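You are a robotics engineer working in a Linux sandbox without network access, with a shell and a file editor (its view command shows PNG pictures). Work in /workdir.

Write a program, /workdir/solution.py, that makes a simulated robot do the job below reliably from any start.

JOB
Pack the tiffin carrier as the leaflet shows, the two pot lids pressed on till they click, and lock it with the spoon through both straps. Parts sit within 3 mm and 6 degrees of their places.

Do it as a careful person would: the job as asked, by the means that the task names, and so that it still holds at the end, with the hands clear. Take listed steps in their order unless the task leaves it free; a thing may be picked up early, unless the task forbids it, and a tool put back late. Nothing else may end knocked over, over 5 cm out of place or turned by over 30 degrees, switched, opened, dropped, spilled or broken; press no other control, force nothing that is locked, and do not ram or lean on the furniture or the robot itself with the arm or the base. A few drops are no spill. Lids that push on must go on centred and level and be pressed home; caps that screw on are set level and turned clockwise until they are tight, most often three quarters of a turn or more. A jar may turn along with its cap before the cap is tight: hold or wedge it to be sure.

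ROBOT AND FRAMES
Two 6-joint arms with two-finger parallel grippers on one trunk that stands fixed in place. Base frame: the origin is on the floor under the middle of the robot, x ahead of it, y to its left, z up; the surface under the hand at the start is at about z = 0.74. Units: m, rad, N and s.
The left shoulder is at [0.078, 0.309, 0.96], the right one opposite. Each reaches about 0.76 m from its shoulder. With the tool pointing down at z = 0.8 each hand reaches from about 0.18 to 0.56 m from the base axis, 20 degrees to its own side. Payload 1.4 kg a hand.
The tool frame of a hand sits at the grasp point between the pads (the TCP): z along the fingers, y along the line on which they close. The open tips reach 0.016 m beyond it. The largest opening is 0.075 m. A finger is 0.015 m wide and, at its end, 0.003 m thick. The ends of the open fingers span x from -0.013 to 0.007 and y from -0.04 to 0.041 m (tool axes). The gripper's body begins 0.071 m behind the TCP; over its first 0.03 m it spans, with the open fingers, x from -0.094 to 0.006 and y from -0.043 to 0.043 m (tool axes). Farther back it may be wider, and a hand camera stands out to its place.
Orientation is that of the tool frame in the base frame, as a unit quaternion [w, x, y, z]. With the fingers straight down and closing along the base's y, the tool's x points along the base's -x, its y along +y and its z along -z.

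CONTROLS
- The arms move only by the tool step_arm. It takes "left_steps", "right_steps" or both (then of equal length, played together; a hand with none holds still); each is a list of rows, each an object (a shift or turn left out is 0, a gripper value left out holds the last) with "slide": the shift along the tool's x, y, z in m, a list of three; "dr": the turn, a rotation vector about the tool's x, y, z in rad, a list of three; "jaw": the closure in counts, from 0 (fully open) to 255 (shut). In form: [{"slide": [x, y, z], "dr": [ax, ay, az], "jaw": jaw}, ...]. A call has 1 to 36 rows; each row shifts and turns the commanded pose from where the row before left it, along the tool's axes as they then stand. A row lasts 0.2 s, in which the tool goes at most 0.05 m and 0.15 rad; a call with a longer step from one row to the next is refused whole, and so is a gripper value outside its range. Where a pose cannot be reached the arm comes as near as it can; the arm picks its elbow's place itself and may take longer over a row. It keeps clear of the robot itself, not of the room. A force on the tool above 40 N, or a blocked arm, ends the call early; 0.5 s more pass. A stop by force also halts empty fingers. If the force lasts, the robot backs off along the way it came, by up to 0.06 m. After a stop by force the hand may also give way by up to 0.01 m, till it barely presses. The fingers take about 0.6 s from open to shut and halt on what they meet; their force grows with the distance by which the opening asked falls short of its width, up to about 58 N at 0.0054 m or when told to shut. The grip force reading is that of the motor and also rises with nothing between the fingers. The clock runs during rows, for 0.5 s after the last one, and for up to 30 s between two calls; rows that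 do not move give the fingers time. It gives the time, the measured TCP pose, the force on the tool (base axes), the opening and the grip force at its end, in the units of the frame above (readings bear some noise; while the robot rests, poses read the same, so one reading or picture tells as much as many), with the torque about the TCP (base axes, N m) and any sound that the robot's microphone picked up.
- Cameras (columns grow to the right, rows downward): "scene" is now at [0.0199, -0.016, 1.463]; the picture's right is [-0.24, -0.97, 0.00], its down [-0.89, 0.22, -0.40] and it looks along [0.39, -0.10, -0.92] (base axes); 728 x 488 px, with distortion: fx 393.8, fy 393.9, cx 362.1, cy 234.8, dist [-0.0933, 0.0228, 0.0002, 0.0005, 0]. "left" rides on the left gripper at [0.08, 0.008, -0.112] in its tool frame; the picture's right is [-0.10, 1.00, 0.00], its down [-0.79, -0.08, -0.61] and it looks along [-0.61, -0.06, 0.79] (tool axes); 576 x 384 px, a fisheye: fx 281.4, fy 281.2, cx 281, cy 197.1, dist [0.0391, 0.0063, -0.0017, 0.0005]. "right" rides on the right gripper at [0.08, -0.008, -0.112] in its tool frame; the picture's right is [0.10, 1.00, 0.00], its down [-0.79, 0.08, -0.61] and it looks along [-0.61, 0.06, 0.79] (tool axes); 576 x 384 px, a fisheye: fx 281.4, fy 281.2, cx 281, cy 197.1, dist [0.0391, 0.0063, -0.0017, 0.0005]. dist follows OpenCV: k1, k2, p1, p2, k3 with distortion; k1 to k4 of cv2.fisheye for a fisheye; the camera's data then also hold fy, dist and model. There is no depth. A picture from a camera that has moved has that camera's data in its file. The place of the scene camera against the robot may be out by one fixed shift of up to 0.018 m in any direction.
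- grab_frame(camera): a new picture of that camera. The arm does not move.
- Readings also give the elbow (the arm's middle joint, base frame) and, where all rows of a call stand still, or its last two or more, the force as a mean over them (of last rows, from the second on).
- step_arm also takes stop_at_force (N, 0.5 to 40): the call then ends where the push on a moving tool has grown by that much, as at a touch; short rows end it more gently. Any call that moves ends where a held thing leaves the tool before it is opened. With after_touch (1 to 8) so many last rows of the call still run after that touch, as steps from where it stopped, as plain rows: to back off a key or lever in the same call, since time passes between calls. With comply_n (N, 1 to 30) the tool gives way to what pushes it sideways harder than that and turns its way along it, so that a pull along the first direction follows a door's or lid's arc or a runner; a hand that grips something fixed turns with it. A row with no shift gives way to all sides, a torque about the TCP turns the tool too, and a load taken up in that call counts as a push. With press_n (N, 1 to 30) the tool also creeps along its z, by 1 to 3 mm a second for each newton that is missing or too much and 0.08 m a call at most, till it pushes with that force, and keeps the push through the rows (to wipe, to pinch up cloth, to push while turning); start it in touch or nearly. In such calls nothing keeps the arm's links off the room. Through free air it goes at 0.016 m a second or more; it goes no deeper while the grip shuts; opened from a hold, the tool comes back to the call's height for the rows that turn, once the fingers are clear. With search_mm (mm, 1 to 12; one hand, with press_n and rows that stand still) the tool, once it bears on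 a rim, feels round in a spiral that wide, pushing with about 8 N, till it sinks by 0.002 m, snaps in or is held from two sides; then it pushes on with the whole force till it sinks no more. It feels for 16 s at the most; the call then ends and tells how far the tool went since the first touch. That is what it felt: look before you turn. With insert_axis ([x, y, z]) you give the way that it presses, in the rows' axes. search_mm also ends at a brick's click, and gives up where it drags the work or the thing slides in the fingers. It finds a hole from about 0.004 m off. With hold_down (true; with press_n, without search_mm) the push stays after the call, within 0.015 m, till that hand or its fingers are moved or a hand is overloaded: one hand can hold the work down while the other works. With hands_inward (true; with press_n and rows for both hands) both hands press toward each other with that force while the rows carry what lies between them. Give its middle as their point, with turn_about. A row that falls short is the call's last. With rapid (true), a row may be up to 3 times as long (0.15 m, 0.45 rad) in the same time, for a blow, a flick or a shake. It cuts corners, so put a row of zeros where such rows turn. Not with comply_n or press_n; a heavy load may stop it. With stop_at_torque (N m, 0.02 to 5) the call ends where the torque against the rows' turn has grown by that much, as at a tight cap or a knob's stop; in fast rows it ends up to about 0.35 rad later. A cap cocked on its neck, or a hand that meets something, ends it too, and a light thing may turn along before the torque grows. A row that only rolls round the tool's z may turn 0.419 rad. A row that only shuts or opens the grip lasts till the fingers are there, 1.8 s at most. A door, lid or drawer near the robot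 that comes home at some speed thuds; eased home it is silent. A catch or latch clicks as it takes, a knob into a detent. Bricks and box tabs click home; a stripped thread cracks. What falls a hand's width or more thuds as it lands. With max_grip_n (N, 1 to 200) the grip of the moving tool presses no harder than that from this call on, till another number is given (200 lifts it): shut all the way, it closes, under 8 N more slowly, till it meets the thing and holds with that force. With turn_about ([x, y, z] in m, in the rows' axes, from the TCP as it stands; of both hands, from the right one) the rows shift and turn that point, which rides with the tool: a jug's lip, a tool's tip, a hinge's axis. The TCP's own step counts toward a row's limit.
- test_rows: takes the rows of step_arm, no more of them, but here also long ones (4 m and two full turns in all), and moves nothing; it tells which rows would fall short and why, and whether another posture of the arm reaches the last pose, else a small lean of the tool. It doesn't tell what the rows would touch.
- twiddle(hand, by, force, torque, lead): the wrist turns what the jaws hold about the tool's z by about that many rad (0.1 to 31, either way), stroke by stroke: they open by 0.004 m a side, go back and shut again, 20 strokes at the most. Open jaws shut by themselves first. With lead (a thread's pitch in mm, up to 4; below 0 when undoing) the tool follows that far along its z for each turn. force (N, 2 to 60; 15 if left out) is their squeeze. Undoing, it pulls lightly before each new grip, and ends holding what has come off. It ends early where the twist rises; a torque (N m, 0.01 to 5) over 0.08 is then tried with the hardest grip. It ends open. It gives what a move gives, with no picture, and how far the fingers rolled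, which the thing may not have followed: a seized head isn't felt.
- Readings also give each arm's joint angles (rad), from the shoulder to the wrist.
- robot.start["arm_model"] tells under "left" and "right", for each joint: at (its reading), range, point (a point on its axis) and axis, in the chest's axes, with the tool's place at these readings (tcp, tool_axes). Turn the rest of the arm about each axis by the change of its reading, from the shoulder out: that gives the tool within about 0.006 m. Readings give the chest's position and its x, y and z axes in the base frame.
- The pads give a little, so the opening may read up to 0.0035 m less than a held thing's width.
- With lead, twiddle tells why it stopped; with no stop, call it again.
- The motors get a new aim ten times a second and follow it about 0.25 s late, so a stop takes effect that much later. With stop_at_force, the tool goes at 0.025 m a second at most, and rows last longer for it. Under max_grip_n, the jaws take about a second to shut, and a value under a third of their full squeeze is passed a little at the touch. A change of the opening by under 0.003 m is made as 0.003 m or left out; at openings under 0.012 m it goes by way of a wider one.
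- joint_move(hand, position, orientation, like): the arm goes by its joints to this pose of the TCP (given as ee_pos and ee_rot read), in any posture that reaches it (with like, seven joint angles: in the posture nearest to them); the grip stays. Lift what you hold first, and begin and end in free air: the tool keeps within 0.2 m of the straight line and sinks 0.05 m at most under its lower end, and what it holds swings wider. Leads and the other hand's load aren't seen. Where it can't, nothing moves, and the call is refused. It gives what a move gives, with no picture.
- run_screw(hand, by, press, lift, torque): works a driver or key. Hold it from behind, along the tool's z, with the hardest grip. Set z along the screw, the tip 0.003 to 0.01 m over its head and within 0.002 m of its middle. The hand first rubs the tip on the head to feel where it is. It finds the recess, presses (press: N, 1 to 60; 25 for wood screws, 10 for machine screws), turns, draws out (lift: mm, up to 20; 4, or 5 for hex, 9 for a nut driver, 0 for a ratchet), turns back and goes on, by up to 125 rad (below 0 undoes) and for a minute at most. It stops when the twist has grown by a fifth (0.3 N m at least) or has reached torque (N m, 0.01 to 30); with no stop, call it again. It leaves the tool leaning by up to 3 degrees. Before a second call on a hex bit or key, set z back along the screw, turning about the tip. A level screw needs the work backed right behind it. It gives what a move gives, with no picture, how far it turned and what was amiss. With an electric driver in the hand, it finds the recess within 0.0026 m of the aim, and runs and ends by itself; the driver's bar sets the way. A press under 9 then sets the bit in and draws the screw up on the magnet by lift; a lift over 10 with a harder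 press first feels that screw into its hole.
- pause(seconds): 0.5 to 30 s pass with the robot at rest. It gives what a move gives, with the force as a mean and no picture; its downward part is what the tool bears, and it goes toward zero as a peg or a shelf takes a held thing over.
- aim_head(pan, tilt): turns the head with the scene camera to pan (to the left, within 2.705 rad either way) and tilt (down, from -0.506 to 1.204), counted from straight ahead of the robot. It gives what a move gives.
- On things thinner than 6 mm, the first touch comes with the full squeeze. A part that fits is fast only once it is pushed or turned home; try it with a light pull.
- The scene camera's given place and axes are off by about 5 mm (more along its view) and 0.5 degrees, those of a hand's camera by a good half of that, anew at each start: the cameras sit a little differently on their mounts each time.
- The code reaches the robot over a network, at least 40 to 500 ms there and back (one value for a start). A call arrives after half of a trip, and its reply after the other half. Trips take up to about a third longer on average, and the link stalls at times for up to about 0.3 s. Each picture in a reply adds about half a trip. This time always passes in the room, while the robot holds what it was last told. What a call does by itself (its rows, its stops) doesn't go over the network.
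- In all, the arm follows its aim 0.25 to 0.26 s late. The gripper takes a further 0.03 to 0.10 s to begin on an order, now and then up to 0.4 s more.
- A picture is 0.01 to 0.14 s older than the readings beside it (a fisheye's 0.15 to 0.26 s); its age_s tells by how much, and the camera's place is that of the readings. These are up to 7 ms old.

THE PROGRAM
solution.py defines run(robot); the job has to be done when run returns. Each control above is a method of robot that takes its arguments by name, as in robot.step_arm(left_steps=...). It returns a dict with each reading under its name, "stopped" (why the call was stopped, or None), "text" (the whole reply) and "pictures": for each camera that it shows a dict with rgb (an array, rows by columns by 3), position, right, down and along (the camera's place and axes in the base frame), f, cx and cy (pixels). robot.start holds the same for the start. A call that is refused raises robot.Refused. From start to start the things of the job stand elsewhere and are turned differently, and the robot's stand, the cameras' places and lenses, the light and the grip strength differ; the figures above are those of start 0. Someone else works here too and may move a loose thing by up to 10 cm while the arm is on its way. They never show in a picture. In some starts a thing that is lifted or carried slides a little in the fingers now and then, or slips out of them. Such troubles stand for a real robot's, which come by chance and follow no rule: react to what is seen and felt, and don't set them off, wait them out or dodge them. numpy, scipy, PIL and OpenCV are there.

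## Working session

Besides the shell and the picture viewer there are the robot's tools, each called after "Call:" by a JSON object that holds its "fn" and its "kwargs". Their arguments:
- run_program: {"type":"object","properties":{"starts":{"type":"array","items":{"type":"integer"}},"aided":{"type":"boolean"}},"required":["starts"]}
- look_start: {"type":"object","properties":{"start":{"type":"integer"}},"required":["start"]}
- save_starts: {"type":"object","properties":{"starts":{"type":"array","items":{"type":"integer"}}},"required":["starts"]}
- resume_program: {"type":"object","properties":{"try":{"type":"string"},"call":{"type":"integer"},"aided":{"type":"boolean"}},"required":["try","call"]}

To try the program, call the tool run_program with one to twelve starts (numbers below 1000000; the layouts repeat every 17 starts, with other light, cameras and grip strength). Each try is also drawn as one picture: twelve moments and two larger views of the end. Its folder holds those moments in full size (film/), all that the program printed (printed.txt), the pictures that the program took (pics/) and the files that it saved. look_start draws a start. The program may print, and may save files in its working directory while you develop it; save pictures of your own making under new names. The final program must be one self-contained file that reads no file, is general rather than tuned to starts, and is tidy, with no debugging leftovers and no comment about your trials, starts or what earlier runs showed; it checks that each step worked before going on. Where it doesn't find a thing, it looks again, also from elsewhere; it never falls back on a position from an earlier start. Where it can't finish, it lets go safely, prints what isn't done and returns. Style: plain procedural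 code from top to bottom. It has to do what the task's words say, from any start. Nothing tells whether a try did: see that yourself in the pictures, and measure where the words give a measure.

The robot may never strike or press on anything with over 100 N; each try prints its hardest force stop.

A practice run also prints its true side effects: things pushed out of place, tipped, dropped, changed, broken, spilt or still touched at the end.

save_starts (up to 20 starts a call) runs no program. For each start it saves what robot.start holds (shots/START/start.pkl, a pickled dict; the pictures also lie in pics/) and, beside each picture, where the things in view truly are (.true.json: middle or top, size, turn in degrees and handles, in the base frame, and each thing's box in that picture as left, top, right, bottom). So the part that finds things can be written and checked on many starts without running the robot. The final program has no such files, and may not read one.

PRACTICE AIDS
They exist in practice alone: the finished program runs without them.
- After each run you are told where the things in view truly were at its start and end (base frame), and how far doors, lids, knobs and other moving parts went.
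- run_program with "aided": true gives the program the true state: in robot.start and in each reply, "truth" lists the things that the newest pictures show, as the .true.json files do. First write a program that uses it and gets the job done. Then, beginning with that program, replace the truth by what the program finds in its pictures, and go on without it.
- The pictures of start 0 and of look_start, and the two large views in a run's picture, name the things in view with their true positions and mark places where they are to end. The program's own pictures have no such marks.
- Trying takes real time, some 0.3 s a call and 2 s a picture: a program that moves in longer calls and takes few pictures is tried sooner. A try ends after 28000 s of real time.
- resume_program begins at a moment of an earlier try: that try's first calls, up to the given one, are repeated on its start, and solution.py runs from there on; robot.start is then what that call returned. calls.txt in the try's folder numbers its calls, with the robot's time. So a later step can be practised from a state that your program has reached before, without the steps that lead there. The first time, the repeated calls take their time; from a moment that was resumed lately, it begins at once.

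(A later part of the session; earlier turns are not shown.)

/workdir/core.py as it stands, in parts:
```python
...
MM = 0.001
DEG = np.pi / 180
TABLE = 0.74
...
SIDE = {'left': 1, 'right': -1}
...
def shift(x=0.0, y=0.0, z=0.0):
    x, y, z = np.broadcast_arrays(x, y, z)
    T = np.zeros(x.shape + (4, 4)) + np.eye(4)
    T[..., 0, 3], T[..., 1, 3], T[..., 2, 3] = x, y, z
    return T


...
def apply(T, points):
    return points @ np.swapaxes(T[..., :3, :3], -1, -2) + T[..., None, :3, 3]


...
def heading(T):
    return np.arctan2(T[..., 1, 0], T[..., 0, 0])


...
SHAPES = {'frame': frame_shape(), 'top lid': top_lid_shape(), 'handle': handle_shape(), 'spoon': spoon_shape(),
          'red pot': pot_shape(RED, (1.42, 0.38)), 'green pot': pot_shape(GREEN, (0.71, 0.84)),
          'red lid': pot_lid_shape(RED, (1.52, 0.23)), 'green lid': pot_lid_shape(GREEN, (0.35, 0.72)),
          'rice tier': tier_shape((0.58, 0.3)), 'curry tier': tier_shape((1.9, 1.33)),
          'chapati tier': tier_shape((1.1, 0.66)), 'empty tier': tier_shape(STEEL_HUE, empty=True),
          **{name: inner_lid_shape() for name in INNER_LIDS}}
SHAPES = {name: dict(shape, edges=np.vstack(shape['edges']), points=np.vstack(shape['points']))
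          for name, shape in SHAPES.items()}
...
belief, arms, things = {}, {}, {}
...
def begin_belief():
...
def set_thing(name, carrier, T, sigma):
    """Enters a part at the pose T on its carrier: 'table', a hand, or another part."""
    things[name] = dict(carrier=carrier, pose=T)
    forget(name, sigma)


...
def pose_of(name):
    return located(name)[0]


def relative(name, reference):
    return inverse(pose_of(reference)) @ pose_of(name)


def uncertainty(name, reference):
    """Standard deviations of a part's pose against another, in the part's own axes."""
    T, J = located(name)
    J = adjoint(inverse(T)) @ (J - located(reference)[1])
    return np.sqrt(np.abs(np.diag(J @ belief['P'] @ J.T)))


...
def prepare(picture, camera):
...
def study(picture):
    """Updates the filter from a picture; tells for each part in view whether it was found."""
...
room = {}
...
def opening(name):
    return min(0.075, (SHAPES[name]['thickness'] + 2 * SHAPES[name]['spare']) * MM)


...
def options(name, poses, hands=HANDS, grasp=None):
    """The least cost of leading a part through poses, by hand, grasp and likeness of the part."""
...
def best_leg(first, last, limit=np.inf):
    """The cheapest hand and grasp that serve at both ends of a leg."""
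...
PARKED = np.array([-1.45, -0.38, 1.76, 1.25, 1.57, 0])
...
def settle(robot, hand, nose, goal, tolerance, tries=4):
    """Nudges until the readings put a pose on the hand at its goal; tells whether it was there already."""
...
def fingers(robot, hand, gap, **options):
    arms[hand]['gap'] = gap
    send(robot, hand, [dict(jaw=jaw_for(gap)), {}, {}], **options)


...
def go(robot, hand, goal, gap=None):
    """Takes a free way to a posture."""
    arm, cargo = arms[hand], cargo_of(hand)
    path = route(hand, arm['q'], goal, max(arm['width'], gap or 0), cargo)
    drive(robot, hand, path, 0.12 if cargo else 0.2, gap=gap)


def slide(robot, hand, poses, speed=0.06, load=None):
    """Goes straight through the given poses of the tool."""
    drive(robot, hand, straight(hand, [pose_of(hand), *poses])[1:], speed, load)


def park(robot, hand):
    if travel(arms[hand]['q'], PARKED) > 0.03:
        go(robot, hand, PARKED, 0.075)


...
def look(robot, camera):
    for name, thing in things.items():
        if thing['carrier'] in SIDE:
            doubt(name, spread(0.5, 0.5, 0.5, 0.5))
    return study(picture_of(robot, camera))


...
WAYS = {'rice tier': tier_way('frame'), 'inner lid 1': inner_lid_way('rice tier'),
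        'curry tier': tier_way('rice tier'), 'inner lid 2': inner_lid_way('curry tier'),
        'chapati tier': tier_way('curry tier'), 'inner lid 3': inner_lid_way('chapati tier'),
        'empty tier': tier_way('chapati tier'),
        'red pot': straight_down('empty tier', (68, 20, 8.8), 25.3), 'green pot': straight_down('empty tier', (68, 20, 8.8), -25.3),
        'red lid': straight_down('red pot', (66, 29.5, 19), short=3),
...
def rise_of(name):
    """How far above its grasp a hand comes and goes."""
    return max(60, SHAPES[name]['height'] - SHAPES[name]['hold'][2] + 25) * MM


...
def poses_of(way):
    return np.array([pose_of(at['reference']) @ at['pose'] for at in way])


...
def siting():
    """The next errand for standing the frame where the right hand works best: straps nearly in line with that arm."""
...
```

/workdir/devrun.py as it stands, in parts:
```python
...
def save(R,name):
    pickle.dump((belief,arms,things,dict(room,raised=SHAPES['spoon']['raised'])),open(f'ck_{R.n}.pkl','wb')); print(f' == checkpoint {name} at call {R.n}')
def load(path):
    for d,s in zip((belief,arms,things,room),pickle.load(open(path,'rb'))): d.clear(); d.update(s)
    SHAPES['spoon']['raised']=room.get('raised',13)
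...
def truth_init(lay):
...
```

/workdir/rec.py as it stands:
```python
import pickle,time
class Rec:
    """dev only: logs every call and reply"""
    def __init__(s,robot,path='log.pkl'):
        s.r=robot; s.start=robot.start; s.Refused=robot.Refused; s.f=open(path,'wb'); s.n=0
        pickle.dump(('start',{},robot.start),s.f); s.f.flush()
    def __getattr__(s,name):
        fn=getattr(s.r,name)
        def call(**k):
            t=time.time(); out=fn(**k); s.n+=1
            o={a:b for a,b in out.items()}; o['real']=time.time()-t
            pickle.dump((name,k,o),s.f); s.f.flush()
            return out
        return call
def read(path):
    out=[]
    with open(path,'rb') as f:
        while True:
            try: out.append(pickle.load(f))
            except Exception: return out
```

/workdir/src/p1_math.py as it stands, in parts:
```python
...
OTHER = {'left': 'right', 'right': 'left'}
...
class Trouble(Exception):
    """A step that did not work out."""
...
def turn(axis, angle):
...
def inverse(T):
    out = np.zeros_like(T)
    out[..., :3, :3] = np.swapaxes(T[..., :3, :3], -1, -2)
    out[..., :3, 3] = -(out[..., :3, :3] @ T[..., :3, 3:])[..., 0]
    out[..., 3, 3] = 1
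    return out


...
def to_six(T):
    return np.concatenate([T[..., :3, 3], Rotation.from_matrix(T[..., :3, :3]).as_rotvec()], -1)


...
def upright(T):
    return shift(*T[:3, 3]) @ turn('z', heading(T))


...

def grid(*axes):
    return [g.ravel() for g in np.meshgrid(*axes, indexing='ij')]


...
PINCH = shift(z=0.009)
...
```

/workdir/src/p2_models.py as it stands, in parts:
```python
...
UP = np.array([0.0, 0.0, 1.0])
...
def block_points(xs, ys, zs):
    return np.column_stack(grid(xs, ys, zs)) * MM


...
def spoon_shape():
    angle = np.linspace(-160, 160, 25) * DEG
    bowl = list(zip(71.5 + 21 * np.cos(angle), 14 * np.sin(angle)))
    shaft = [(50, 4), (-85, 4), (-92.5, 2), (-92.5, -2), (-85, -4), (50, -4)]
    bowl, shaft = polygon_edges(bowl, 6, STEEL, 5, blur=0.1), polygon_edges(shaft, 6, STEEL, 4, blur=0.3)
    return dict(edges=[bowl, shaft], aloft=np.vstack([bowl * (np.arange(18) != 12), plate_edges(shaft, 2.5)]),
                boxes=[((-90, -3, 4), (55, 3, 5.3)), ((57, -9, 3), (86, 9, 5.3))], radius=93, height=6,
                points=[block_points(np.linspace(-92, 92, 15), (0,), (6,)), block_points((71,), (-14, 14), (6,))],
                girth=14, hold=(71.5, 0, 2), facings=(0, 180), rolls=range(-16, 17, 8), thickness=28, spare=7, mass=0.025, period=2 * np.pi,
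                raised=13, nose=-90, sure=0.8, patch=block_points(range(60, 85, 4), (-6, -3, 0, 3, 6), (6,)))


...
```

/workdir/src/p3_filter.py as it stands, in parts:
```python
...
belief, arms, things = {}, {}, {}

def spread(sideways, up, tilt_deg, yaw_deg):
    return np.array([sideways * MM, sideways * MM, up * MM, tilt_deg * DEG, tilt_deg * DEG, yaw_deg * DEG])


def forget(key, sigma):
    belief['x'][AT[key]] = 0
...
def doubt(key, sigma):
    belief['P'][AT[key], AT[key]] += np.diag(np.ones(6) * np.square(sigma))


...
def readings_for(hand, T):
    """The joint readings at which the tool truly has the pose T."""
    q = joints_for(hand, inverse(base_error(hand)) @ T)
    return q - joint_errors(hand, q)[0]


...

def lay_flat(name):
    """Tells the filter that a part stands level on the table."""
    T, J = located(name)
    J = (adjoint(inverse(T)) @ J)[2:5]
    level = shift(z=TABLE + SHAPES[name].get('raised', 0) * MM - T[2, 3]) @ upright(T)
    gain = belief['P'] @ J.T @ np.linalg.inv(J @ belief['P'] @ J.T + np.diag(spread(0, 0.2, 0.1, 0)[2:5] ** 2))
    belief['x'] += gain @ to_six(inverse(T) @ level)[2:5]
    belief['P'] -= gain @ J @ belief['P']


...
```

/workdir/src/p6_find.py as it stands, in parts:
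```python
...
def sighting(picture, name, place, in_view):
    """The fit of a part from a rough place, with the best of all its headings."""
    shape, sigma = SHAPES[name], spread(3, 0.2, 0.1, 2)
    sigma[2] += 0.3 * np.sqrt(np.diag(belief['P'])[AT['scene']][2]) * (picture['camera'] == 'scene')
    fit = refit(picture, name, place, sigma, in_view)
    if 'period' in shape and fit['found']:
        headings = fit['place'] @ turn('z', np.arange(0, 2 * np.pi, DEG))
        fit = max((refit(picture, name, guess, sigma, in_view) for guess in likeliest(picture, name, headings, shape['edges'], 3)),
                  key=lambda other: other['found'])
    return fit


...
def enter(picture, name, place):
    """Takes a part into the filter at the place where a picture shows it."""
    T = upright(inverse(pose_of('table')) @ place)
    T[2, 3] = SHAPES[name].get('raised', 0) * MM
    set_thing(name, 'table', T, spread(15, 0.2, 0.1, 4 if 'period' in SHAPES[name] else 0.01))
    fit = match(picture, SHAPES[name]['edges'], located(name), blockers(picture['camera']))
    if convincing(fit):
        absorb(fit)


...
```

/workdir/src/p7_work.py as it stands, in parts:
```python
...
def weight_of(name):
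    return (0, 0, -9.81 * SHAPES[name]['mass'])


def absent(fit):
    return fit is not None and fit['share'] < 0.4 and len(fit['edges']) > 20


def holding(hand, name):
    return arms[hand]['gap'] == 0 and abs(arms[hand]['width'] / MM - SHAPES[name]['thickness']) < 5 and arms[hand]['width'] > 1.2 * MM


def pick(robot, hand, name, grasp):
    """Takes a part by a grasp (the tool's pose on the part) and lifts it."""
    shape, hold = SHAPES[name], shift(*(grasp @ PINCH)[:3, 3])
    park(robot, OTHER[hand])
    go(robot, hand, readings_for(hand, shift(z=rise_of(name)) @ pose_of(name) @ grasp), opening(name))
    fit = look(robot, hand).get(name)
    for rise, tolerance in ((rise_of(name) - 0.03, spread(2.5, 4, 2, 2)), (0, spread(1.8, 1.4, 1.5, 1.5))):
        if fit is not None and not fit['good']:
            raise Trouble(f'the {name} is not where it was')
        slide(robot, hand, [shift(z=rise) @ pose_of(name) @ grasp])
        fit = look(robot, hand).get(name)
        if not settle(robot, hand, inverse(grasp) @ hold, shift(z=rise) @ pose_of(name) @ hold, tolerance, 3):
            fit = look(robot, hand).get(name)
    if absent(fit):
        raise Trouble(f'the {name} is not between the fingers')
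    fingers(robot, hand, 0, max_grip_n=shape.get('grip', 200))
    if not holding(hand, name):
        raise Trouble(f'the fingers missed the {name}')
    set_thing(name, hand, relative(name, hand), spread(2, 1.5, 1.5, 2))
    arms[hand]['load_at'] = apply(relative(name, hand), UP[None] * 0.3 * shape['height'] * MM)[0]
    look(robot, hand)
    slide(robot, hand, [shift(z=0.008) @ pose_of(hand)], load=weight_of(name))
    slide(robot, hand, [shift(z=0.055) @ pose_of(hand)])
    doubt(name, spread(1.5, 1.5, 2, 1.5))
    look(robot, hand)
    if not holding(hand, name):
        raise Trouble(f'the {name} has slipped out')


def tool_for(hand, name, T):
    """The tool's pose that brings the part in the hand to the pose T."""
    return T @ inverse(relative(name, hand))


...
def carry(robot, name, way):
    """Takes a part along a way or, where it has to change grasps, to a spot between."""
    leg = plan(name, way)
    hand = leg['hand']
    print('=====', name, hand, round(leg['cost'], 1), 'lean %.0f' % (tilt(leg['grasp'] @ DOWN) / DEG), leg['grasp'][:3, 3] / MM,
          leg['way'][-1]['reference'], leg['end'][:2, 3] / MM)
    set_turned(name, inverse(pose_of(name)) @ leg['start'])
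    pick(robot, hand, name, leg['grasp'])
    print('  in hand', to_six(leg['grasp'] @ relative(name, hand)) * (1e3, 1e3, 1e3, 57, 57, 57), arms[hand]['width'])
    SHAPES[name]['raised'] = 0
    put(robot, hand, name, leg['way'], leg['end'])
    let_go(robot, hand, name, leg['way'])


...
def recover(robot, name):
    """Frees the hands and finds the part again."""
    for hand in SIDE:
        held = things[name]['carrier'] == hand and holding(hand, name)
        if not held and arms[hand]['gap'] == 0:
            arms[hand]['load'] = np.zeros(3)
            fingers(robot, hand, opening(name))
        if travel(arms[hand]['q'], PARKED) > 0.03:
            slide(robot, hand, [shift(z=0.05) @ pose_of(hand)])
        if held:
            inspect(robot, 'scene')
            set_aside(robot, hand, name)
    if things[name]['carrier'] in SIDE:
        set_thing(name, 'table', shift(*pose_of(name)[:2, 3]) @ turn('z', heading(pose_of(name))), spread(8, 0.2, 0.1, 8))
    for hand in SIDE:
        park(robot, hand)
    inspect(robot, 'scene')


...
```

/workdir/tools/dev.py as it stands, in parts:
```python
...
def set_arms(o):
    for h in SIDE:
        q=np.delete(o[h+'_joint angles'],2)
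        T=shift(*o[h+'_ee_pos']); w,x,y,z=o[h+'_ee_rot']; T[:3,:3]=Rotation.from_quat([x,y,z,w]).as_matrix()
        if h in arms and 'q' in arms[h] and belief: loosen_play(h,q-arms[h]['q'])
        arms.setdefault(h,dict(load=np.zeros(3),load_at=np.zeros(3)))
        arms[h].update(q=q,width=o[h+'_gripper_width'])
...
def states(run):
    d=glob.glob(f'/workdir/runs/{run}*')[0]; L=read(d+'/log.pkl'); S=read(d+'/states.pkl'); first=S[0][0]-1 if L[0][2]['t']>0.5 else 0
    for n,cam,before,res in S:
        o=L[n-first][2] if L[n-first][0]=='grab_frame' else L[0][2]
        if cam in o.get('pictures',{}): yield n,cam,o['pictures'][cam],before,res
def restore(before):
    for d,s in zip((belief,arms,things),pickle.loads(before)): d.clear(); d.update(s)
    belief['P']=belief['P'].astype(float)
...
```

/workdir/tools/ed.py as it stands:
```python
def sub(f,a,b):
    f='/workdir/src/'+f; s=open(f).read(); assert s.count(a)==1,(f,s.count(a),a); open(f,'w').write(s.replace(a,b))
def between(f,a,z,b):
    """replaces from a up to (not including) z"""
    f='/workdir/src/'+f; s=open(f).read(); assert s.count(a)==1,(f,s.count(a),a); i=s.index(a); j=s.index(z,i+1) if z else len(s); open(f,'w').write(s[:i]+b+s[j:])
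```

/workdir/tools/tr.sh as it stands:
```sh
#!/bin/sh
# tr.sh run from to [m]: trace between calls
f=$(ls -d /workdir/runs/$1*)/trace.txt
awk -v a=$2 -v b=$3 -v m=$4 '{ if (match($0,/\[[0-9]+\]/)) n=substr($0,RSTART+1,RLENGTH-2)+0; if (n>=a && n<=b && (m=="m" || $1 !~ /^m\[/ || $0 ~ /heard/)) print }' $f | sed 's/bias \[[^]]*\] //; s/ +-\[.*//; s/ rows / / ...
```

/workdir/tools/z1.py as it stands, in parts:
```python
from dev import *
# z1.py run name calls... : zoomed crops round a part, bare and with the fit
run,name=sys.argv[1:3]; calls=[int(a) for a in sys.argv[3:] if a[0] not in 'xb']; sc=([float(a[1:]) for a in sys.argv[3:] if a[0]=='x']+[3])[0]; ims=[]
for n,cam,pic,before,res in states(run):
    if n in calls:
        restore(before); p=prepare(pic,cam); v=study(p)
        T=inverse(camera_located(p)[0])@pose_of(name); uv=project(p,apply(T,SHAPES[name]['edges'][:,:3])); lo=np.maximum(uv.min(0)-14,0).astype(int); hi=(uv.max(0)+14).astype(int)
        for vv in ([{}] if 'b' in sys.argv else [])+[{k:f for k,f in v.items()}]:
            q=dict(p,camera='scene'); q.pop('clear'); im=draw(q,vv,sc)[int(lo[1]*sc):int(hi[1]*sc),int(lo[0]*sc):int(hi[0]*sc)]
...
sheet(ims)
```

View /workdir/view/a.png

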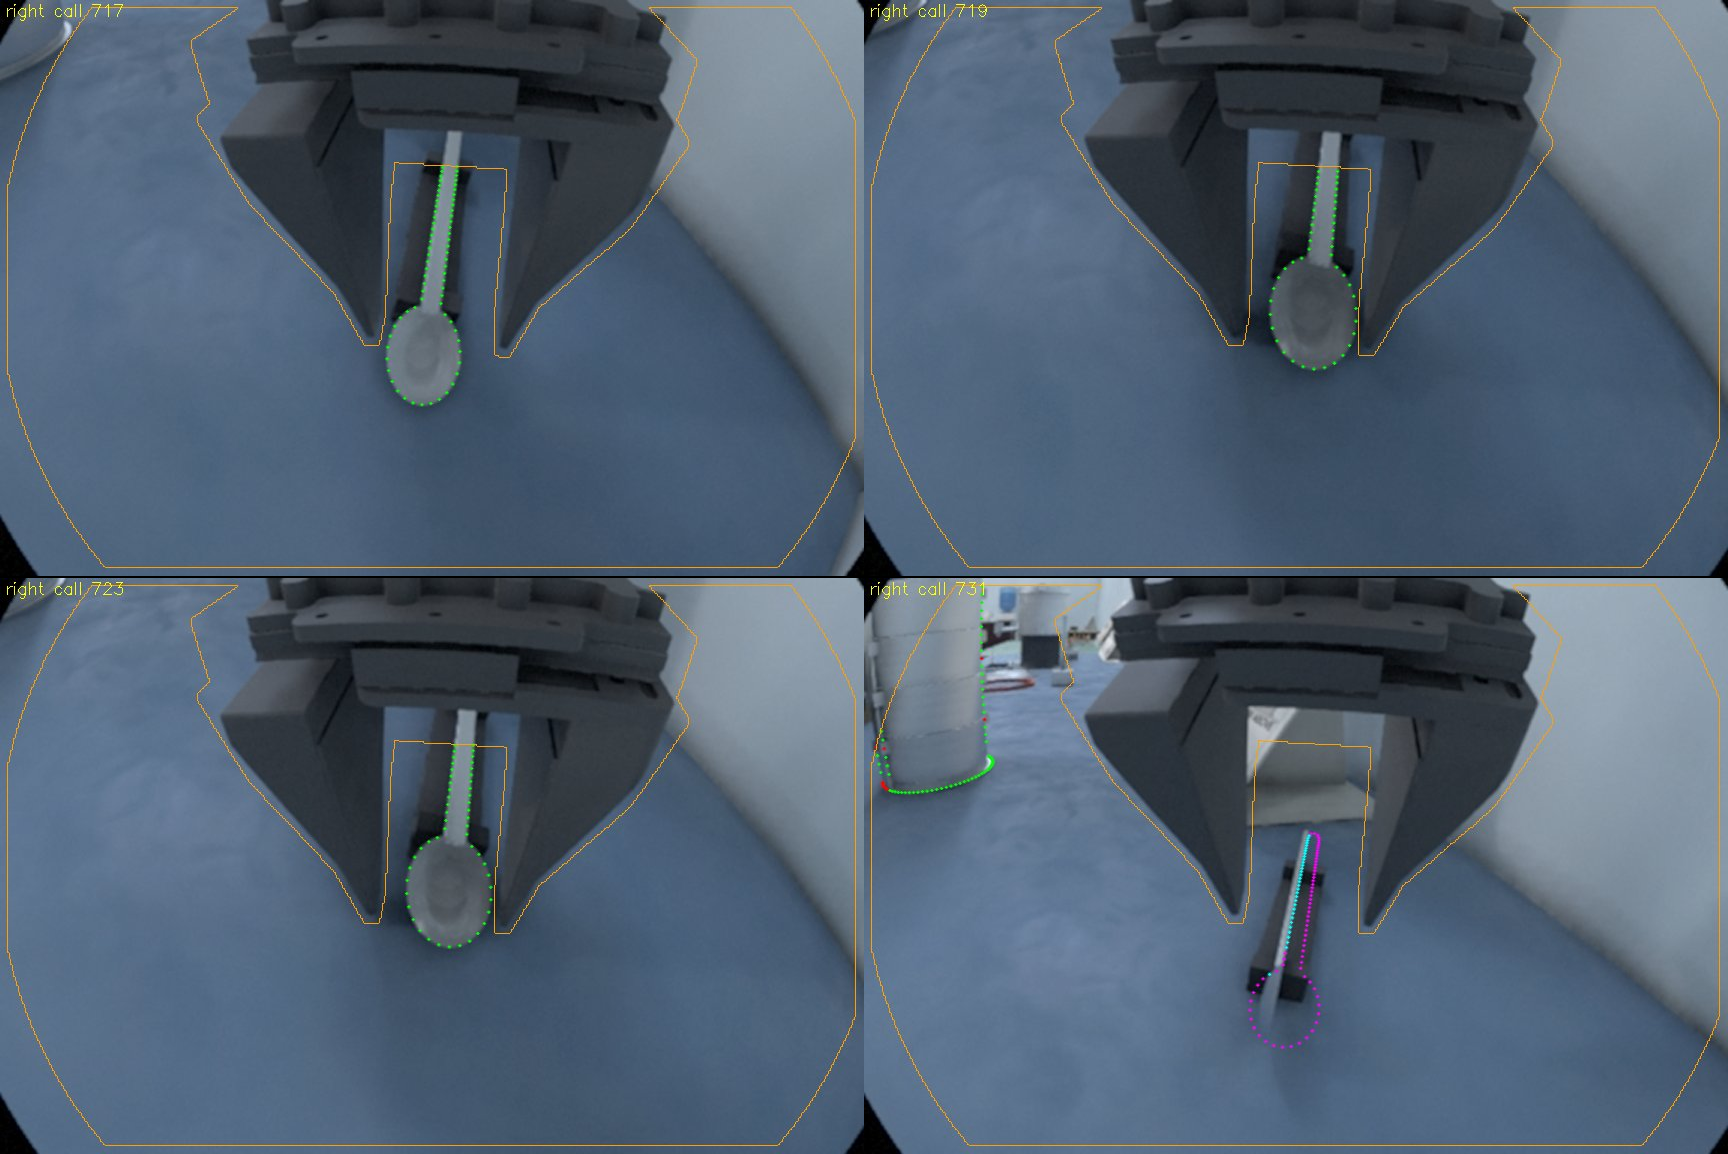

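```bash
cd /workdir/tools; cat dev.py | head -70; cat f8.py; grep -h "===== spoon" ../runs/*/trace.txt ../runs/*/printed.txt | head; ./tr.sh 017 700 790 | grep -A12 "===== spoon" | head -30
```

```text
import sys,json,pickle,time,glob
sys.path.insert(0,'/workdir')
import numpy as np, cv2
import core as C
from core import *
from rec import read
np.set_printoptions(precision=2,suppress=True,linewidth=170)
NAMES={'tiffin frame':'frame','green chutney pot':'green pot','red pickle pot':'red pot','carrying handle':'handle','locking spoon':'spoon','green pot lid':'green lid','red pot lid':'red lid'}
def truth_list(items):
    out={};n=0
    for t in items:
        name=NAMES.get(t['name'],t['name'])
        if name=='inner lid': n+=1; name=f'inner lid {n}'
        if name in SHAPES and 'centre' in t:
            out[name]=shift(t['centre'][0],t['centre'][1],t['foot_top_z'][0]-TABLE)@turn('z',t['yaw']*DEG)
    return out
def layout(start):
    items=[]
    for s in range(start%17,51,17):
        for f in sorted(glob.glob(f'/workdir/shots/{s}/pics/*.true.json'),reverse=True):
            for t in json.load(open(f))['things']:
                if not any(u['name']==t['name'] and np.hypot(u['centre'][0]-t['centre'][0],u['centre'][1]-t['centre'][1])<0.02 for u in items): items.append(t)
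    return items
def set_arms(o):
    for h in SIDE:
        q=np.delete(o[h+'_joint angles'],2)
        T=shift(*o[h+'_ee_pos']); w,x,y,z=o[h+'_ee_rot']; T[:3,:3]=Rotation.from_quat([x,y,z,w]).as_matrix()
        if h in arms and 'q' in arms[h] and belief: loosen_play(h,q-arms[h]['q'])
        arms.setdefault(h,dict(load=np.zeros(3),load_at=np.zeros(3)))
        arms[h].update(q=q,width=o[h+'_gripper_width'])
def draw(pic,verdict,scale=2,allthings=False):
    im=cv2.resize((255*(pic['rgb'][:,:,::-1]/255.)**0.7).astype(np.uint8),None,fx=scale,fy=scale,interpolation=cv2.INTER_CUBIC)
    for name,f in verdict.items():
        uv=project(pic,apply(f['pose'],f['edges'][:,:3]))
        for p,h in zip(uv,f['hits']):
            col=((0,255,0) if h>0.5 else (0,0,255)) if f.get('good',True) else ((255,255,0) if h>0.5 else (255,0,255))
            cv2.circle(im,tuple(((p+0.5)*scale*16-8).round().astype(int)),16,col,-1,cv2.LINE_AA,4)
    if 'clear' in pic:
        m=cv2.resize(pic['clear'],None,fx=scale,fy=scale,interpolation=cv2.INTER_NEAREST); cs,_=cv2.findContours(m,cv2.RETR_LIST,cv2.CHAIN_APPROX_SIMPLE); cv2.drawContours(im,cs,-1,(0,160,255),1)
    return im if pic['camera']=='scene' else im[::-1,::-1].copy()
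def sheet(ims,W=1730,f='/workdir/view/a.png'):
    x=y=hh=0; pos=[]
    for im in ims:
        if x+im.shape[1]>W: x=0;y+=hh+2;hh=0
        pos.append((x,y)); x+=im.shape[1]; hh=max(hh,im.shape[0])
    S=np.zeros((y+hh,max(p[0]+im.shape[1] for p,im in zip(pos,ims)),3),np.uint8)
    for im,(x,y) in zip(ims,pos): S[y:y+im.shape[0],x:x+im.shape[1]]=im
    cv2.imwrite(f,S)
def label(im,s): cv2.putText(im,str(s),(5,16),0,0.55,(0,255,255),1); return im
def states(run):
    d=glob.glob(f'/workdir/runs/{run}*')[0]; L=read(d+'/log.pkl'); S=read(d+'/states.pkl'); first=S[0][0]-1 if L[0][2]['t']>0.5 else 0
    for n,cam,before,res in S:
        o=L[n-first][2] if L[n-first][0]=='grab_frame' else L[0][2]
        if cam in o.get('pictures',{}): yield n,cam,o['pictures'][cam],before,res
def restore(before):
    for d,s in zip((belief,arms,things),pickle.loads(before)): d.clear(); d.update(s)
    belief['P']=belief['P'].astype(float)
room.update(ground=TABLE,wall=-2,clutter=np.zeros((0,4)))
def survey_pictures(run):
    L=read(glob.glob(f'/workdir/runs/{run}*')[0]+'/log.pkl')
    for n,k,o in L:
        if n!='grab_frame' or 'left_joint angles' in o: set_arms(o)
        if n=='grab_frame': yield prepare(o['pictures'][k['camera']],k['camera'])
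"""plans only"""
import sys; sys.path.insert(0,'/workdir')
from devrun import *
for lay in eval(sys.argv[1]):
    load(f'/tmp/room{lay}.pkl' if len(sys.argv)<3 else sorted(glob.glob(f'/workdir/runs/{sys.argv[2]}_start{lay}/ck_*.pkl'),key=lambda f:int(f.split('_')[-1][:-4]))[0]); print(lay,end=' '); t00=time.time()
    for h in SIDE: arms[h].update(q=PARKED)
    last=None
    for k in range(40):
        if packed('spoon'): break
        name,way=next_errand(); t=time.time()
        try: leg=plan(name,way)
        except Trouble: print(f' !!{name}',end=''); set_thing(name,way[-1]['reference'],way[-1]['pose'],0.001); continue
        at=leg['way'][-1]; set_thing(name,at['reference'],at['pose'],0.001)
        print(f" {name[:3]+name[-1] if name!=last else '>'}:{leg['hand'][0]}{leg['cost']:.1f}/{tilt(leg['grasp']@DOWN)/DEG:.0f}",end=(f'({time.time()-t:.0f}s)' if time.time()-t>8 else '')); last=name
    F=pose_of('frame'); print(' @',(F[:2,3]*1e3).round(),' T',round(time.time()-t00),flush=True)
===== spoon right 1.4 lean 25 [75.2 -1.1 10.1] table [330.  90.]
===== spoon right 4.1 lean 16 [71.5 -2.5 10.7] frame [ 359.5 -137.6]
===== spoon right 1.8 lean 25 [75.2 -1.1 10.1] table [330.  90.]
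===== spoon right 1.8 lean 25 [75.2 -1.1 10.1] table [330.  90.]
===== spoon right 1.8 lean 25 [75.2 -1.1 10.1] table [330.  90.]
===== spoon right 1.4 lean 25 [75.2 -1.1 10.1] table [330.  90.]
===== spoon right 1.8 lean 25 [75.2 -1.1 10.1] table [330.  90.]
===== spoon right 1.4 lean 25 [75.2 -1.1 10.1] table [330.  90.]
   p[730] right frae:0.86/3
   p[732] right frae:0.86/1
   p[734] right frae:0.81/1
   p[736] right frae:0.90/1
   p[738] right frae:0.96/0
   p[740] right spon:1.00/2 frae:0.88/0
   p[743] right spon:1.00/0 frae:0.86/0
  in hand [ 1.5 -1.5  4.9 -0.9  1.6  0.4] 0.0258
   p[746] right spon:1.00/1
  arrive[746] spoon @table 330,60: [-1.8 -0.1 0.2 -0.3 -0.5 -0.2]
  aligned[746] spoon @table 330,60: [-1.8 -0.1 0.2 -0.3 -0.5 -0.2]
 == checkpoint spoon_hover at call 746
```

```bash
cd /workdir/tools; export OMP_NUM_THREADS=1; cat > s6.py <<'E'
"""spoon plans per layout"""
import sys; sys.path.insert(0,'/workdir')
from devrun import *
for lay in eval(sys.argv[1]):
    begin_belief(); set_arms=__import__('dev').set_arms; set_arms(pickle.load(open(f'/workdir/shots/{lay}/start.pkl','rb')))
    room.update(ground=TABLE+0.04,wall=-0.66); truth_init(lay)
    if 'spoon' not in things: print(lay,'no spoon'); continue
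    for h in SIDE: arms[h].update(q=PARKED)
    for k in range(6):
        e=siting()
        if e is None: break
        set_thing(e[0],'table',e[1][-1]['pose'],0.001)
    for name,way in WAYS.items():
        if name!='spoon': set_thing(name,way[-1]['reference'],way[-1]['pose'],0.001)
    S=pose_of('spoon'); F=pose_of('frame')
    print(lay,'spoon',(S[:2,3]*1e3).round(),round(heading(S)/DEG),'frame',(F[:2,3]*1e3).round(),round(heading(F)/DEG),end=' | ')
    for rolls in ((0,),(-8,8)):
        SHAPES['spoon']['rolls']=rolls
        picks=options('spoon',shift(z=np.array([rise_of('spoon'),0]))@S); puts=options('spoon',poses_of(WAYS['spoon']),('right',))
        b=best_leg(picks,puts); p=best_leg(picks,picks); q=best_leg(puts,puts)
        f=lambda b: '-' if b['cost']==np.inf else f"{b['hand'][0]}{b['cost']:.1f}/{np.arctan2(-b['grasp'][0,2],-b['grasp'][2,2])/DEG:.0f}{'f' if b['grasp'][1,1]>0 else 'b'}"
        print('direct',f(b),'pick',f(p),'put',f(q),end=' | ')
    print(flush=True)
E
python s6.py "range(0,9)" > /tmp/a.txt & python s6.py "range(9,17)" > /tmp/b.txt; wait; cat /tmp/a.txt /tmp/b.txt
```

```text
0 spoon [ 534. -476.] -72 frame [ 413. -135.] -143 | direct - pick r0.8/-24f put r2.0/8b | direct - pick r0.5/-16f put r2.1/8b | 
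1 spoon [ 501. -385.] -91 frame [ 408. -173.] -148 | direct r1.3/-0b pick r0.2/-0f put r2.0/8b | direct r1.4/-0b pick r0.4/-0f put r2.1/8b | 
2 spoon [ 580. -391.] -91 frame [277. -12.] -115 | direct - pick - put r2.1/8b | direct - pick r0.7/-8f put r2.2/-0b | 
3 spoon [ 553. -370.] -91 frame [ 375. -125.] -139 | direct r1.3/-0b pick r0.4/-16f put r2.1/8b | direct r1.4/-0b pick r0.4/-0f put r2.2/-0b | 
4 spoon [ 595. -414.] -88 frame [ 375. -125.] -139 | direct - pick - put r2.1/8b | direct - pick r2.3/-24f put r2.2/-0b | 
5 spoon [ 582. -446.] -119 frame [ 416. -250.] -160 | direct - pick - put r2.1/8b | direct - pick r0.5/-0f put r2.2/-0b | 
6 spoon [ 514. -363.] -79 frame [296. -28.] -119 | direct r3.8/-8b pick r0.3/-0f put r2.1/8b | direct r1.9/-0b pick r0.3/-0f put r2.2/-0b | 
7 spoon [ 564. -433.] -86 frame [ 455. -300.] -168 | direct r2.3/-8b pick r1.2/-16b put r2.0/8b | direct r1.8/-0b pick r0.5/-16f put r2.1/8b | 
8 spoon [ 529. -466.] -102 frame [ 409. -137.] -143 | direct r1.2/-0b pick r0.4/-16f put r2.0/8b | direct r1.3/-0b pick r0.4/-8f put r2.1/8b | 
9 spoon [ 535. -496.] -73 frame [ 403. -175.] -148 | direct - pick r1.3/-32f put r2.0/16b | direct - pick r0.7/-24f put r2.1/8b | 
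10 spoon [ 516. -320.] -92 frame [ 396. -171.] -147 | direct r2.9/16b pick r0.2/-0f put r2.1/8b | direct r1.4/-0b pick r0.4/-0f put r2.2/-0b | 
11 spoon [ 558. -462.] -91 frame [ 426. -152.] -146 | direct r2.5/-8b pick r1.7/-32f put r2.0/8b | direct r1.7/-0b pick r0.5/-16f put r2.1/8b | 
12 spoon [ 526. -502.] -107 frame [ 386. -148.] -143 | direct r3.5/-8b pick r0.8/-16b put r2.1/8b | direct r2.0/-8b pick r0.9/-16f put r2.2/-0b | 
13 spoon [ 597. -457.] -94 frame [ 369. -115.] -137 | direct - pick - put r2.1/8b | direct - pick r2.3/-32f put r2.2/-0b | 
14 spoon [ 556. -321.] -83 frame [ 375. -125.] -139 | direct - pick - put r2.1/8b | direct - pick r1.1/8f put r2.2/-0b | 
15 spoon [ 624. -439.] -126 frame [ 375. -125.] -139 | direct - pick - put r2.1/8b | direct - pick r1.0/16f put r2.2/-0b | 
16 spoon [ 569. -463.] -98 frame [ 427. -202.] -153 | direct - pick r5.0/-40f put r2.0/8b | direct r1.4/-0b pick r0.6/-16f put r2.1/8b | 
```

```bash
cd /workdir/tools; export OMP_NUM_THREADS=1; cat > s7.py <<'E'
from dev import *
run,name=sys.argv[1:3]; lo,hi=map(int,sys.argv[3:5])
for n,cam,pic,before,res in states(run):
    if lo<=n<=hi and cam!='scene':
        restore(before); p=prepare(pic,cam); v=study(p)
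        T=relative(name,cam); h=np.array(SHAPES[name]['hold'])*MM
        b=apply(T,np.array([[h[0],h[1],0.006]]))[0]*1e3
        print(n,'bowl top in tool',b.round(1),'up',T[:3,2].round(2),'+-',(uncertainty(name,cam)*np.r_[[1e3]*3,[57]*3]).round(1),'tcp',(pose_of(cam)[:3,3]*1e3).round(1),'w',round(arms[cam]['width']*1e3,1), things[name]['carrier'])
E
python s7.py 019 spoon 713 725; python s7.py 017 spoon 728 750; python z1.py 017 spoon 736 738 740 743 b x2
```

```text
715 bowl top in tool [ 0.7 15.1 62.6] up [-0.   -0.27 -0.96] +- [0.3 0.1 0.6 0.1 0.1 0.1] tcp [ 585.3 -502.7  823. ] w 40.9 table
717 bowl top in tool [ 0.   5.3 34. ] up [ 0.   -0.27 -0.96] +- [0.3 0.1 0.5 0.1 0.1 0.1] tcp [ 583.9 -502.2  792.8] w 40.9 table
719 bowl top in tool [ 0.  -3.9  2.7] up [-0.   -0.27 -0.96] +- [0.3 0.1 0.5 0.1 0.1 0.1] tcp [ 583.4 -502.   760.2] w 40.9 table
723 bowl top in tool [-1.2 -3.7  5.1] up [ 0.01 -0.27 -0.96] +- [0.3 0.1 0.4 0.1 0.2 0.1] tcp [ 582.4 -502.7  762.7] w 40.9 table
730 bowl top in tool [26.6  6.9 57.9] up [-0.4  -0.15 -0.9 ] +- [0.4 0.1 0.5 0.1 0.1 0.1] tcp [ 585.4 -502.9  822.7] w 40.9 table
732 bowl top in tool [12.   0.8 30.1] up [-0.4  -0.14 -0.9 ] +- [0.4 0.1 0.3 0.1 0.1 0.1] tcp [ 583.3 -503.8  790.8] w 40.9 table
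734 bowl top in tool [10.9  2.8 29.7] up [-0.4  -0.15 -0.9 ] +- [0.4 0.1 0.3 0.1 0.1 0.1] tcp [ 584.3 -505.7  790.3] w 40.9 table
736 bowl top in tool [-0.7 -3.   4.4] up [-0.4  -0.14 -0.9 ] +- [0.4 0.1 0.3 0.1 0.1 0.1] tcp [ 582.8 -504.9  761.9] w 40.9 table
738 bowl top in tool [-1.6 -0.1  3.9] up [-0.4  -0.15 -0.9 ] +- [0.4 0.1 0.3 0.1 0.1 0.1] tcp [ 584.7 -507.1  761.6] w 40.9 table
740 bowl top in tool [-1.5 -0.1  2.3] up [-0.38 -0.15 -0.91] +- [0.9 0.1 0.5 0.7 0.2 0.1] tcp [ 584.9 -507.8  760.4] w 25.8 right
743 bowl top in tool [-1.4 -0.1  2.1] up [-0.38 -0.15 -0.91] +- [0.9 0.1 0.5 0.7 0.2 0.1] tcp [ 580.7 -504.7  821.9] w 25.8 right
746 bowl top in tool [-1.6 -0.1  2.5] up [-0.38 -0.16 -0.91] +- [0.7 0.1 0.4 0.5 0.2 0.1] tcp [293.8  28.5 808. ] w 25.8 right
748 bowl top in tool [-0.8 -0.2  1.5] up [-0.38 -0.16 -0.91] +- [0.7 0.1 0.4 0.5 0.2 0.1] tcp [292.3  27.5 758.5] w 25.5 right
750 bowl top in tool [-0.6 -0.2  1.2] up [-0.39 -0.16 -0.91] +- [0.7 0.1 0.4 0.5 0.2 0.1] tcp [292.4  27.7 758.2] w 25.5 right
```

View /workdir/view/a.png

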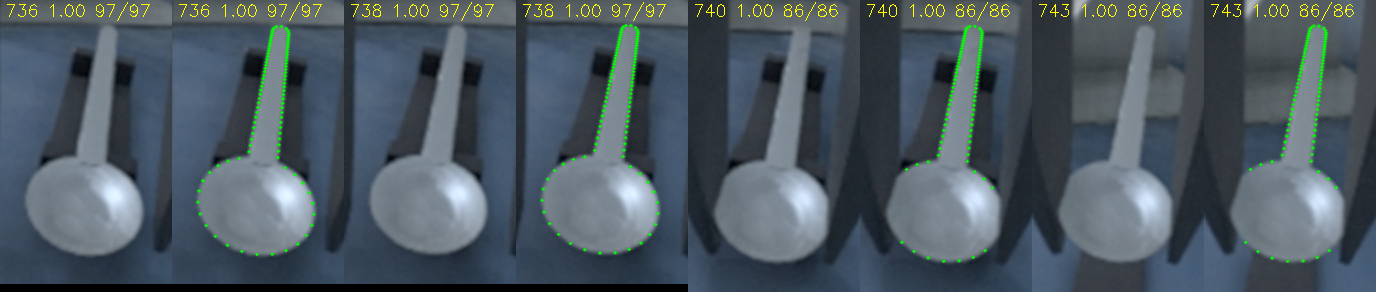

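```bash
cd /workdir/tools; export OMP_NUM_THREADS=1; grep -n "raised" ../src/*.py ../devrun.py | cut -c1-170; cat > /tmp/e.py <<'E'
import sys; sys.path.insert(0,'/workdir/tools')
from ed import *
sub('p2_models.py',"rolls=range(-16, 17, 8), thickness=28,","rolls=range(-8, 9, 4), thickness=28,")
sub('p2_models.py',"raised=13, nose=-90,","raised=10, unsteady=spread(0, 5, 1.2, 0), nose=-90,")
sub('p3_filter.py','''def spread(sideways, up, tilt_deg, yaw_deg):
    return np.array([sideways * MM, sideways * MM, up * MM, tilt_deg * DEG, tilt_deg * DEG, yaw_deg * DEG])


''','')
sub('p1_math.py','''def grid(*axes):''','''def spread(sideways, up, tilt_deg, yaw_deg):
    return np.array([sideways * MM, sideways * MM, up * MM, tilt_deg * DEG, tilt_deg * DEG, yaw_deg * DEG])


def grid(*axes):''')
sub('p3_filter.py','''    level = shift(z=TABLE + SHAPES[name].get('raised', 0) * MM - T[2, 3]) @ upright(T)
    gain = belief['P'] @ J.T @ np.linalg.inv(J @ belief['P'] @ J.T + np.diag(spread(0, 0.2, 0.1, 0)[2:5] ** 2))''',
'''    level = shift(z=TABLE - T[2, 3]) @ upright(T)
    gain = belief['P'] @ J.T @ np.linalg.inv(J @ belief['P'] @ J.T + np.diag(standing(name, 0, 0)[2:5] ** 2))''')
sub('p3_filter.py','''def lay_flat(name):''','''def standing(name, sideways, yaw_deg):
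    """The doubt about a part that stands on the table; the spoon may lie on its rest or beside it."""
    return spread(sideways, 0.2, 0.1, yaw_deg) + SHAPES[name].get('unsteady', 0)


def lay_flat(name):''')
sub('p6_find.py',"shape, sigma = SHAPES[name], spread(3, 0.2, 0.1, 2)","shape, sigma = SHAPES[name], standing(name, 3, 2)")
sub('p6_find.py',"set_thing(name, 'table', T, spread(15, 0.2, 0.1, 4 if 'period' in SHAPES[name] else 0.01))","set_thing(name, 'table', T, standing(name, 15, 4 if 'period' in SHAPES[name] else 0.01))")
sub('p7_work.py',"spread(8, 0.2, 0.1, 8))","standing(name, 8, 8))")
sub('p7_work.py',"    SHAPES[name]['raised'] = 0\n","")
between('p7_work.py','def pick(robot','def tool_for','''def reach_for(robot, hand, name, grasp, rise, tolerance):
    """Brings the open hand to a height above its grasp on a part, looking and correcting in turn."""
    hold = shift(*(grasp @ PINCH)[:3, 3])
    slide(robot, hand, [shift(z=rise) @ pose_of(name) @ grasp])
    for _ in range(4):
        if absent(look(robot, hand).get(name)):
            raise Trouble(f'the {name} is not where it was')
        if settle(robot, hand, inverse(grasp) @ hold, shift(z=rise) @ pose_of(name) @ hold, tolerance, 3):
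            return
    if (np.abs(to_six(inverse(shift(z=rise) @ pose_of(name) @ hold) @ pose_of(hand) @ inverse(grasp) @ hold)) > 2 * tolerance).any():
        raise Trouble(f'the {hand} hand does not get to the {name}')


def pick(robot, hand, name, grasp):
    """Takes a part by a grasp (the tool's pose on the part) and lifts it."""
    shape = SHAPES[name]
    park(robot, OTHER[hand])
    go(robot, hand, readings_for(hand, shift(z=rise_of(name)) @ pose_of(name) @ grasp), opening(name))
    fit = look(robot, hand).get(name)
    if fit is not None and not fit['good']:
        raise Trouble(f'the {name} is not where it was')
    reach_for(robot, hand, name, grasp, rise_of(name) - 0.03, spread(2.5, 4, 2, 2))
    lowest = apply(pose_of(name) @ grasp, block_points((-6, 7), (-opening(name) / MM / 2, opening(name) / MM / 2), (16,)))[:, 2].min()
    reach_for(robot, hand, name, grasp, max(0, TABLE - lowest), spread(1.8, 1.4, 1.5, 1.5) * np.where(np.arange(6) == 1, 0.6 if name == 'spoon' else 1, 1))
    fingers(robot, hand, 0, max_grip_n=shape.get('grip', 200))
    if not holding(hand, name):
        raise Trouble(f'the fingers missed the {name}')
    set_thing(name, hand, relative(name, hand), spread(2, 1.5, 1.5, 2))
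    arms[hand]['load_at'] = apply(relative(name, hand), UP[None] * 0.3 * shape['height'] * MM)[0]
    look(robot, hand)
    slide(robot, hand, [shift(z=0.008) @ pose_of(hand)], load=weight_of(name))
    slide(robot, hand, [shift(z=0.055) @ pose_of(hand)])
    doubt(name, spread(1.5, 1.5, 2, 1.5))
    look(robot, hand)
    if not holding(hand, name):
        raise Trouble(f'the {name} has slipped out')


''')
E
python /tmp/e.py; cd ..; sed -i "s/dict(room,raised=SHAPES\['spoon'\]\['raised'\])/dict(room)/; /SHAPES\['spoon'\]\['raised'\]=room/d" devrun.py; ./build.sh; python -c "import core"; echo '{"run":"019_start32","call":712}' > resume.json
```

```text
../src/p2_models.py:179:                raised=13, nose=-90, sure=0.8, patch=block_points(range(60, 85, 4), (-6, -3, 0, 3, 6), (6,)))
../src/p3_filter.py:139:    level = shift(z=TABLE + SHAPES[name].get('raised', 0) * MM - T[2, 3]) @ upright(T)
../src/p6_find.py:38:    uv, shown = pixels(picture, apply(T, ring_points(shape['radius'] + 14, (-shape.get('raised', 0),))))
../src/p6_find.py:48:    ground = shape.get('raised', 0) * MM + TABLE
../src/p6_find.py:118:    T[2, 3] = SHAPES[name].get('raised', 0) * MM
../src/p7_work.py:294:    SHAPES[name]['raised'] = 0
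../devrun.py:43:    pickle.dump((belief,arms,things,dict(room,raised=SHAPES['spoon']['raised'])),open(f'ck_{R.n}.pkl','wb')); print(f' == checkpoint {name} at call {R.n}'
../devrun.py:46:    SHAPES['spoon']['raised']=room.get('raised',13)
```

Call:
{"fn": "resume_program", "kwargs": {"try": "019_start32", "call": 712}}

```text
start 32: the program ran to its end; ended at 1476 s after 135 calls; force stops 0; side effects: tf spoon is still touched; picture: runs/020_start32/film.png
truly, at the start (base frame, m): tiffin frame middle [0.41, -0.107, 0.854], turned -89.0 degrees; rice tier middle [0.499, 0.051, 0.765], turned -82.0 degrees; inner lid middle [0.342, -0.262, 0.747], turned -84.0 degrees; curry tier middle [0.547, 0.224, 0.765], turned 147.0 degrees; inner lid middle [0.448, -0.412, 0.747], turned -99.0 degrees; chapati tier middle [0.325, 0.088, 0.765], turned -88.0 degrees; inner lid middle [0.525, -0.255, 0.747], turned -75.0 degrees; empty tier middle [0.298, 0.243, 0.765], turned -86.0 degrees; green chutney pot middle [0.405, 0.313, 0.753], turned -127.0 degrees; red pickle pot middle [0.478, 0.368, 0.753], turned 135.0 degrees; top lid middle [0.466, -0.548, 0.75], turned -97.0 degrees; carrying handle middle [0.268, -0.071, 0.764], turned -94.0 degrees; locking spoon middle [0.624, -0.439, 0.756], turned -126.0 degrees; green pot lid middle [0.241, -0.38, 0.745], turned 113.0 degrees; red pot lid middle [0.211, -0.206, 0.745], turned 174.0 degrees; gauge tube middle [0.49, 0.47, 0.822], turned -90.0 degrees
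truly, at the end (base frame, m): tiffin frame middle [0.363, -0.121, 0.854], turned -136.0 degrees; rice tier middle [0.364, -0.12, 0.77], turned -135.0 degrees; curry tier middle [0.364, -0.12, 0.815], turned 45.0 degrees; chapati tier middle [0.363, -0.119, 0.86], turned -136.0 degrees; empty tier middle [0.363, -0.119, 0.905], turned -136.0 degrees; top lid middle [0.363, -0.119, 0.935], turned -43.0 degrees; carrying handle middle [0.362, -0.121, 0.97], turned -135.0 degrees; locking spoon middle [0.234, -0.242, 0.955], turned -136.0 degrees; sealing ring middle [0.345, 0.48, 0.745], turned -90.0 degrees
   SLIP spoon 25 36 [ 1.7  1.8 -6.8  0.1 -3.6 -0.9]
   SLIP spoon 52 69 [ -4.8  -1.  -10.7  -0.2  -5.4   0.6]
   SLIP spoon 55 75 [ 3.2 -0.5 -4.4 -0.9 -2.2  0. ]
Mishap with the spoon: the carrier is not where it was.
   SLIP spoon 59 75 [ 2.3 -0.2 -4.3  0.2 -4.2  0.3]
Mishap with the spoon: the carrier is not where it was.
   SLIP spoon 51 65 [ 0.5 -0.8 -8.8 -0.8 -5.5  0.3]
Mishap with the spoon: the carrier is not where it was.
   SLIP spoon 54 69 [ 3.4 -0.4 -5.9 -0.4 -5.9  0.3]
Mishap with the spoon: the carrier is not where it was.
===== spoon right 1.3 lean 8 [72.8 -0.  10.9] frame [ 361.7 -137. ]
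core.Trouble: the carrier is not where it was
```

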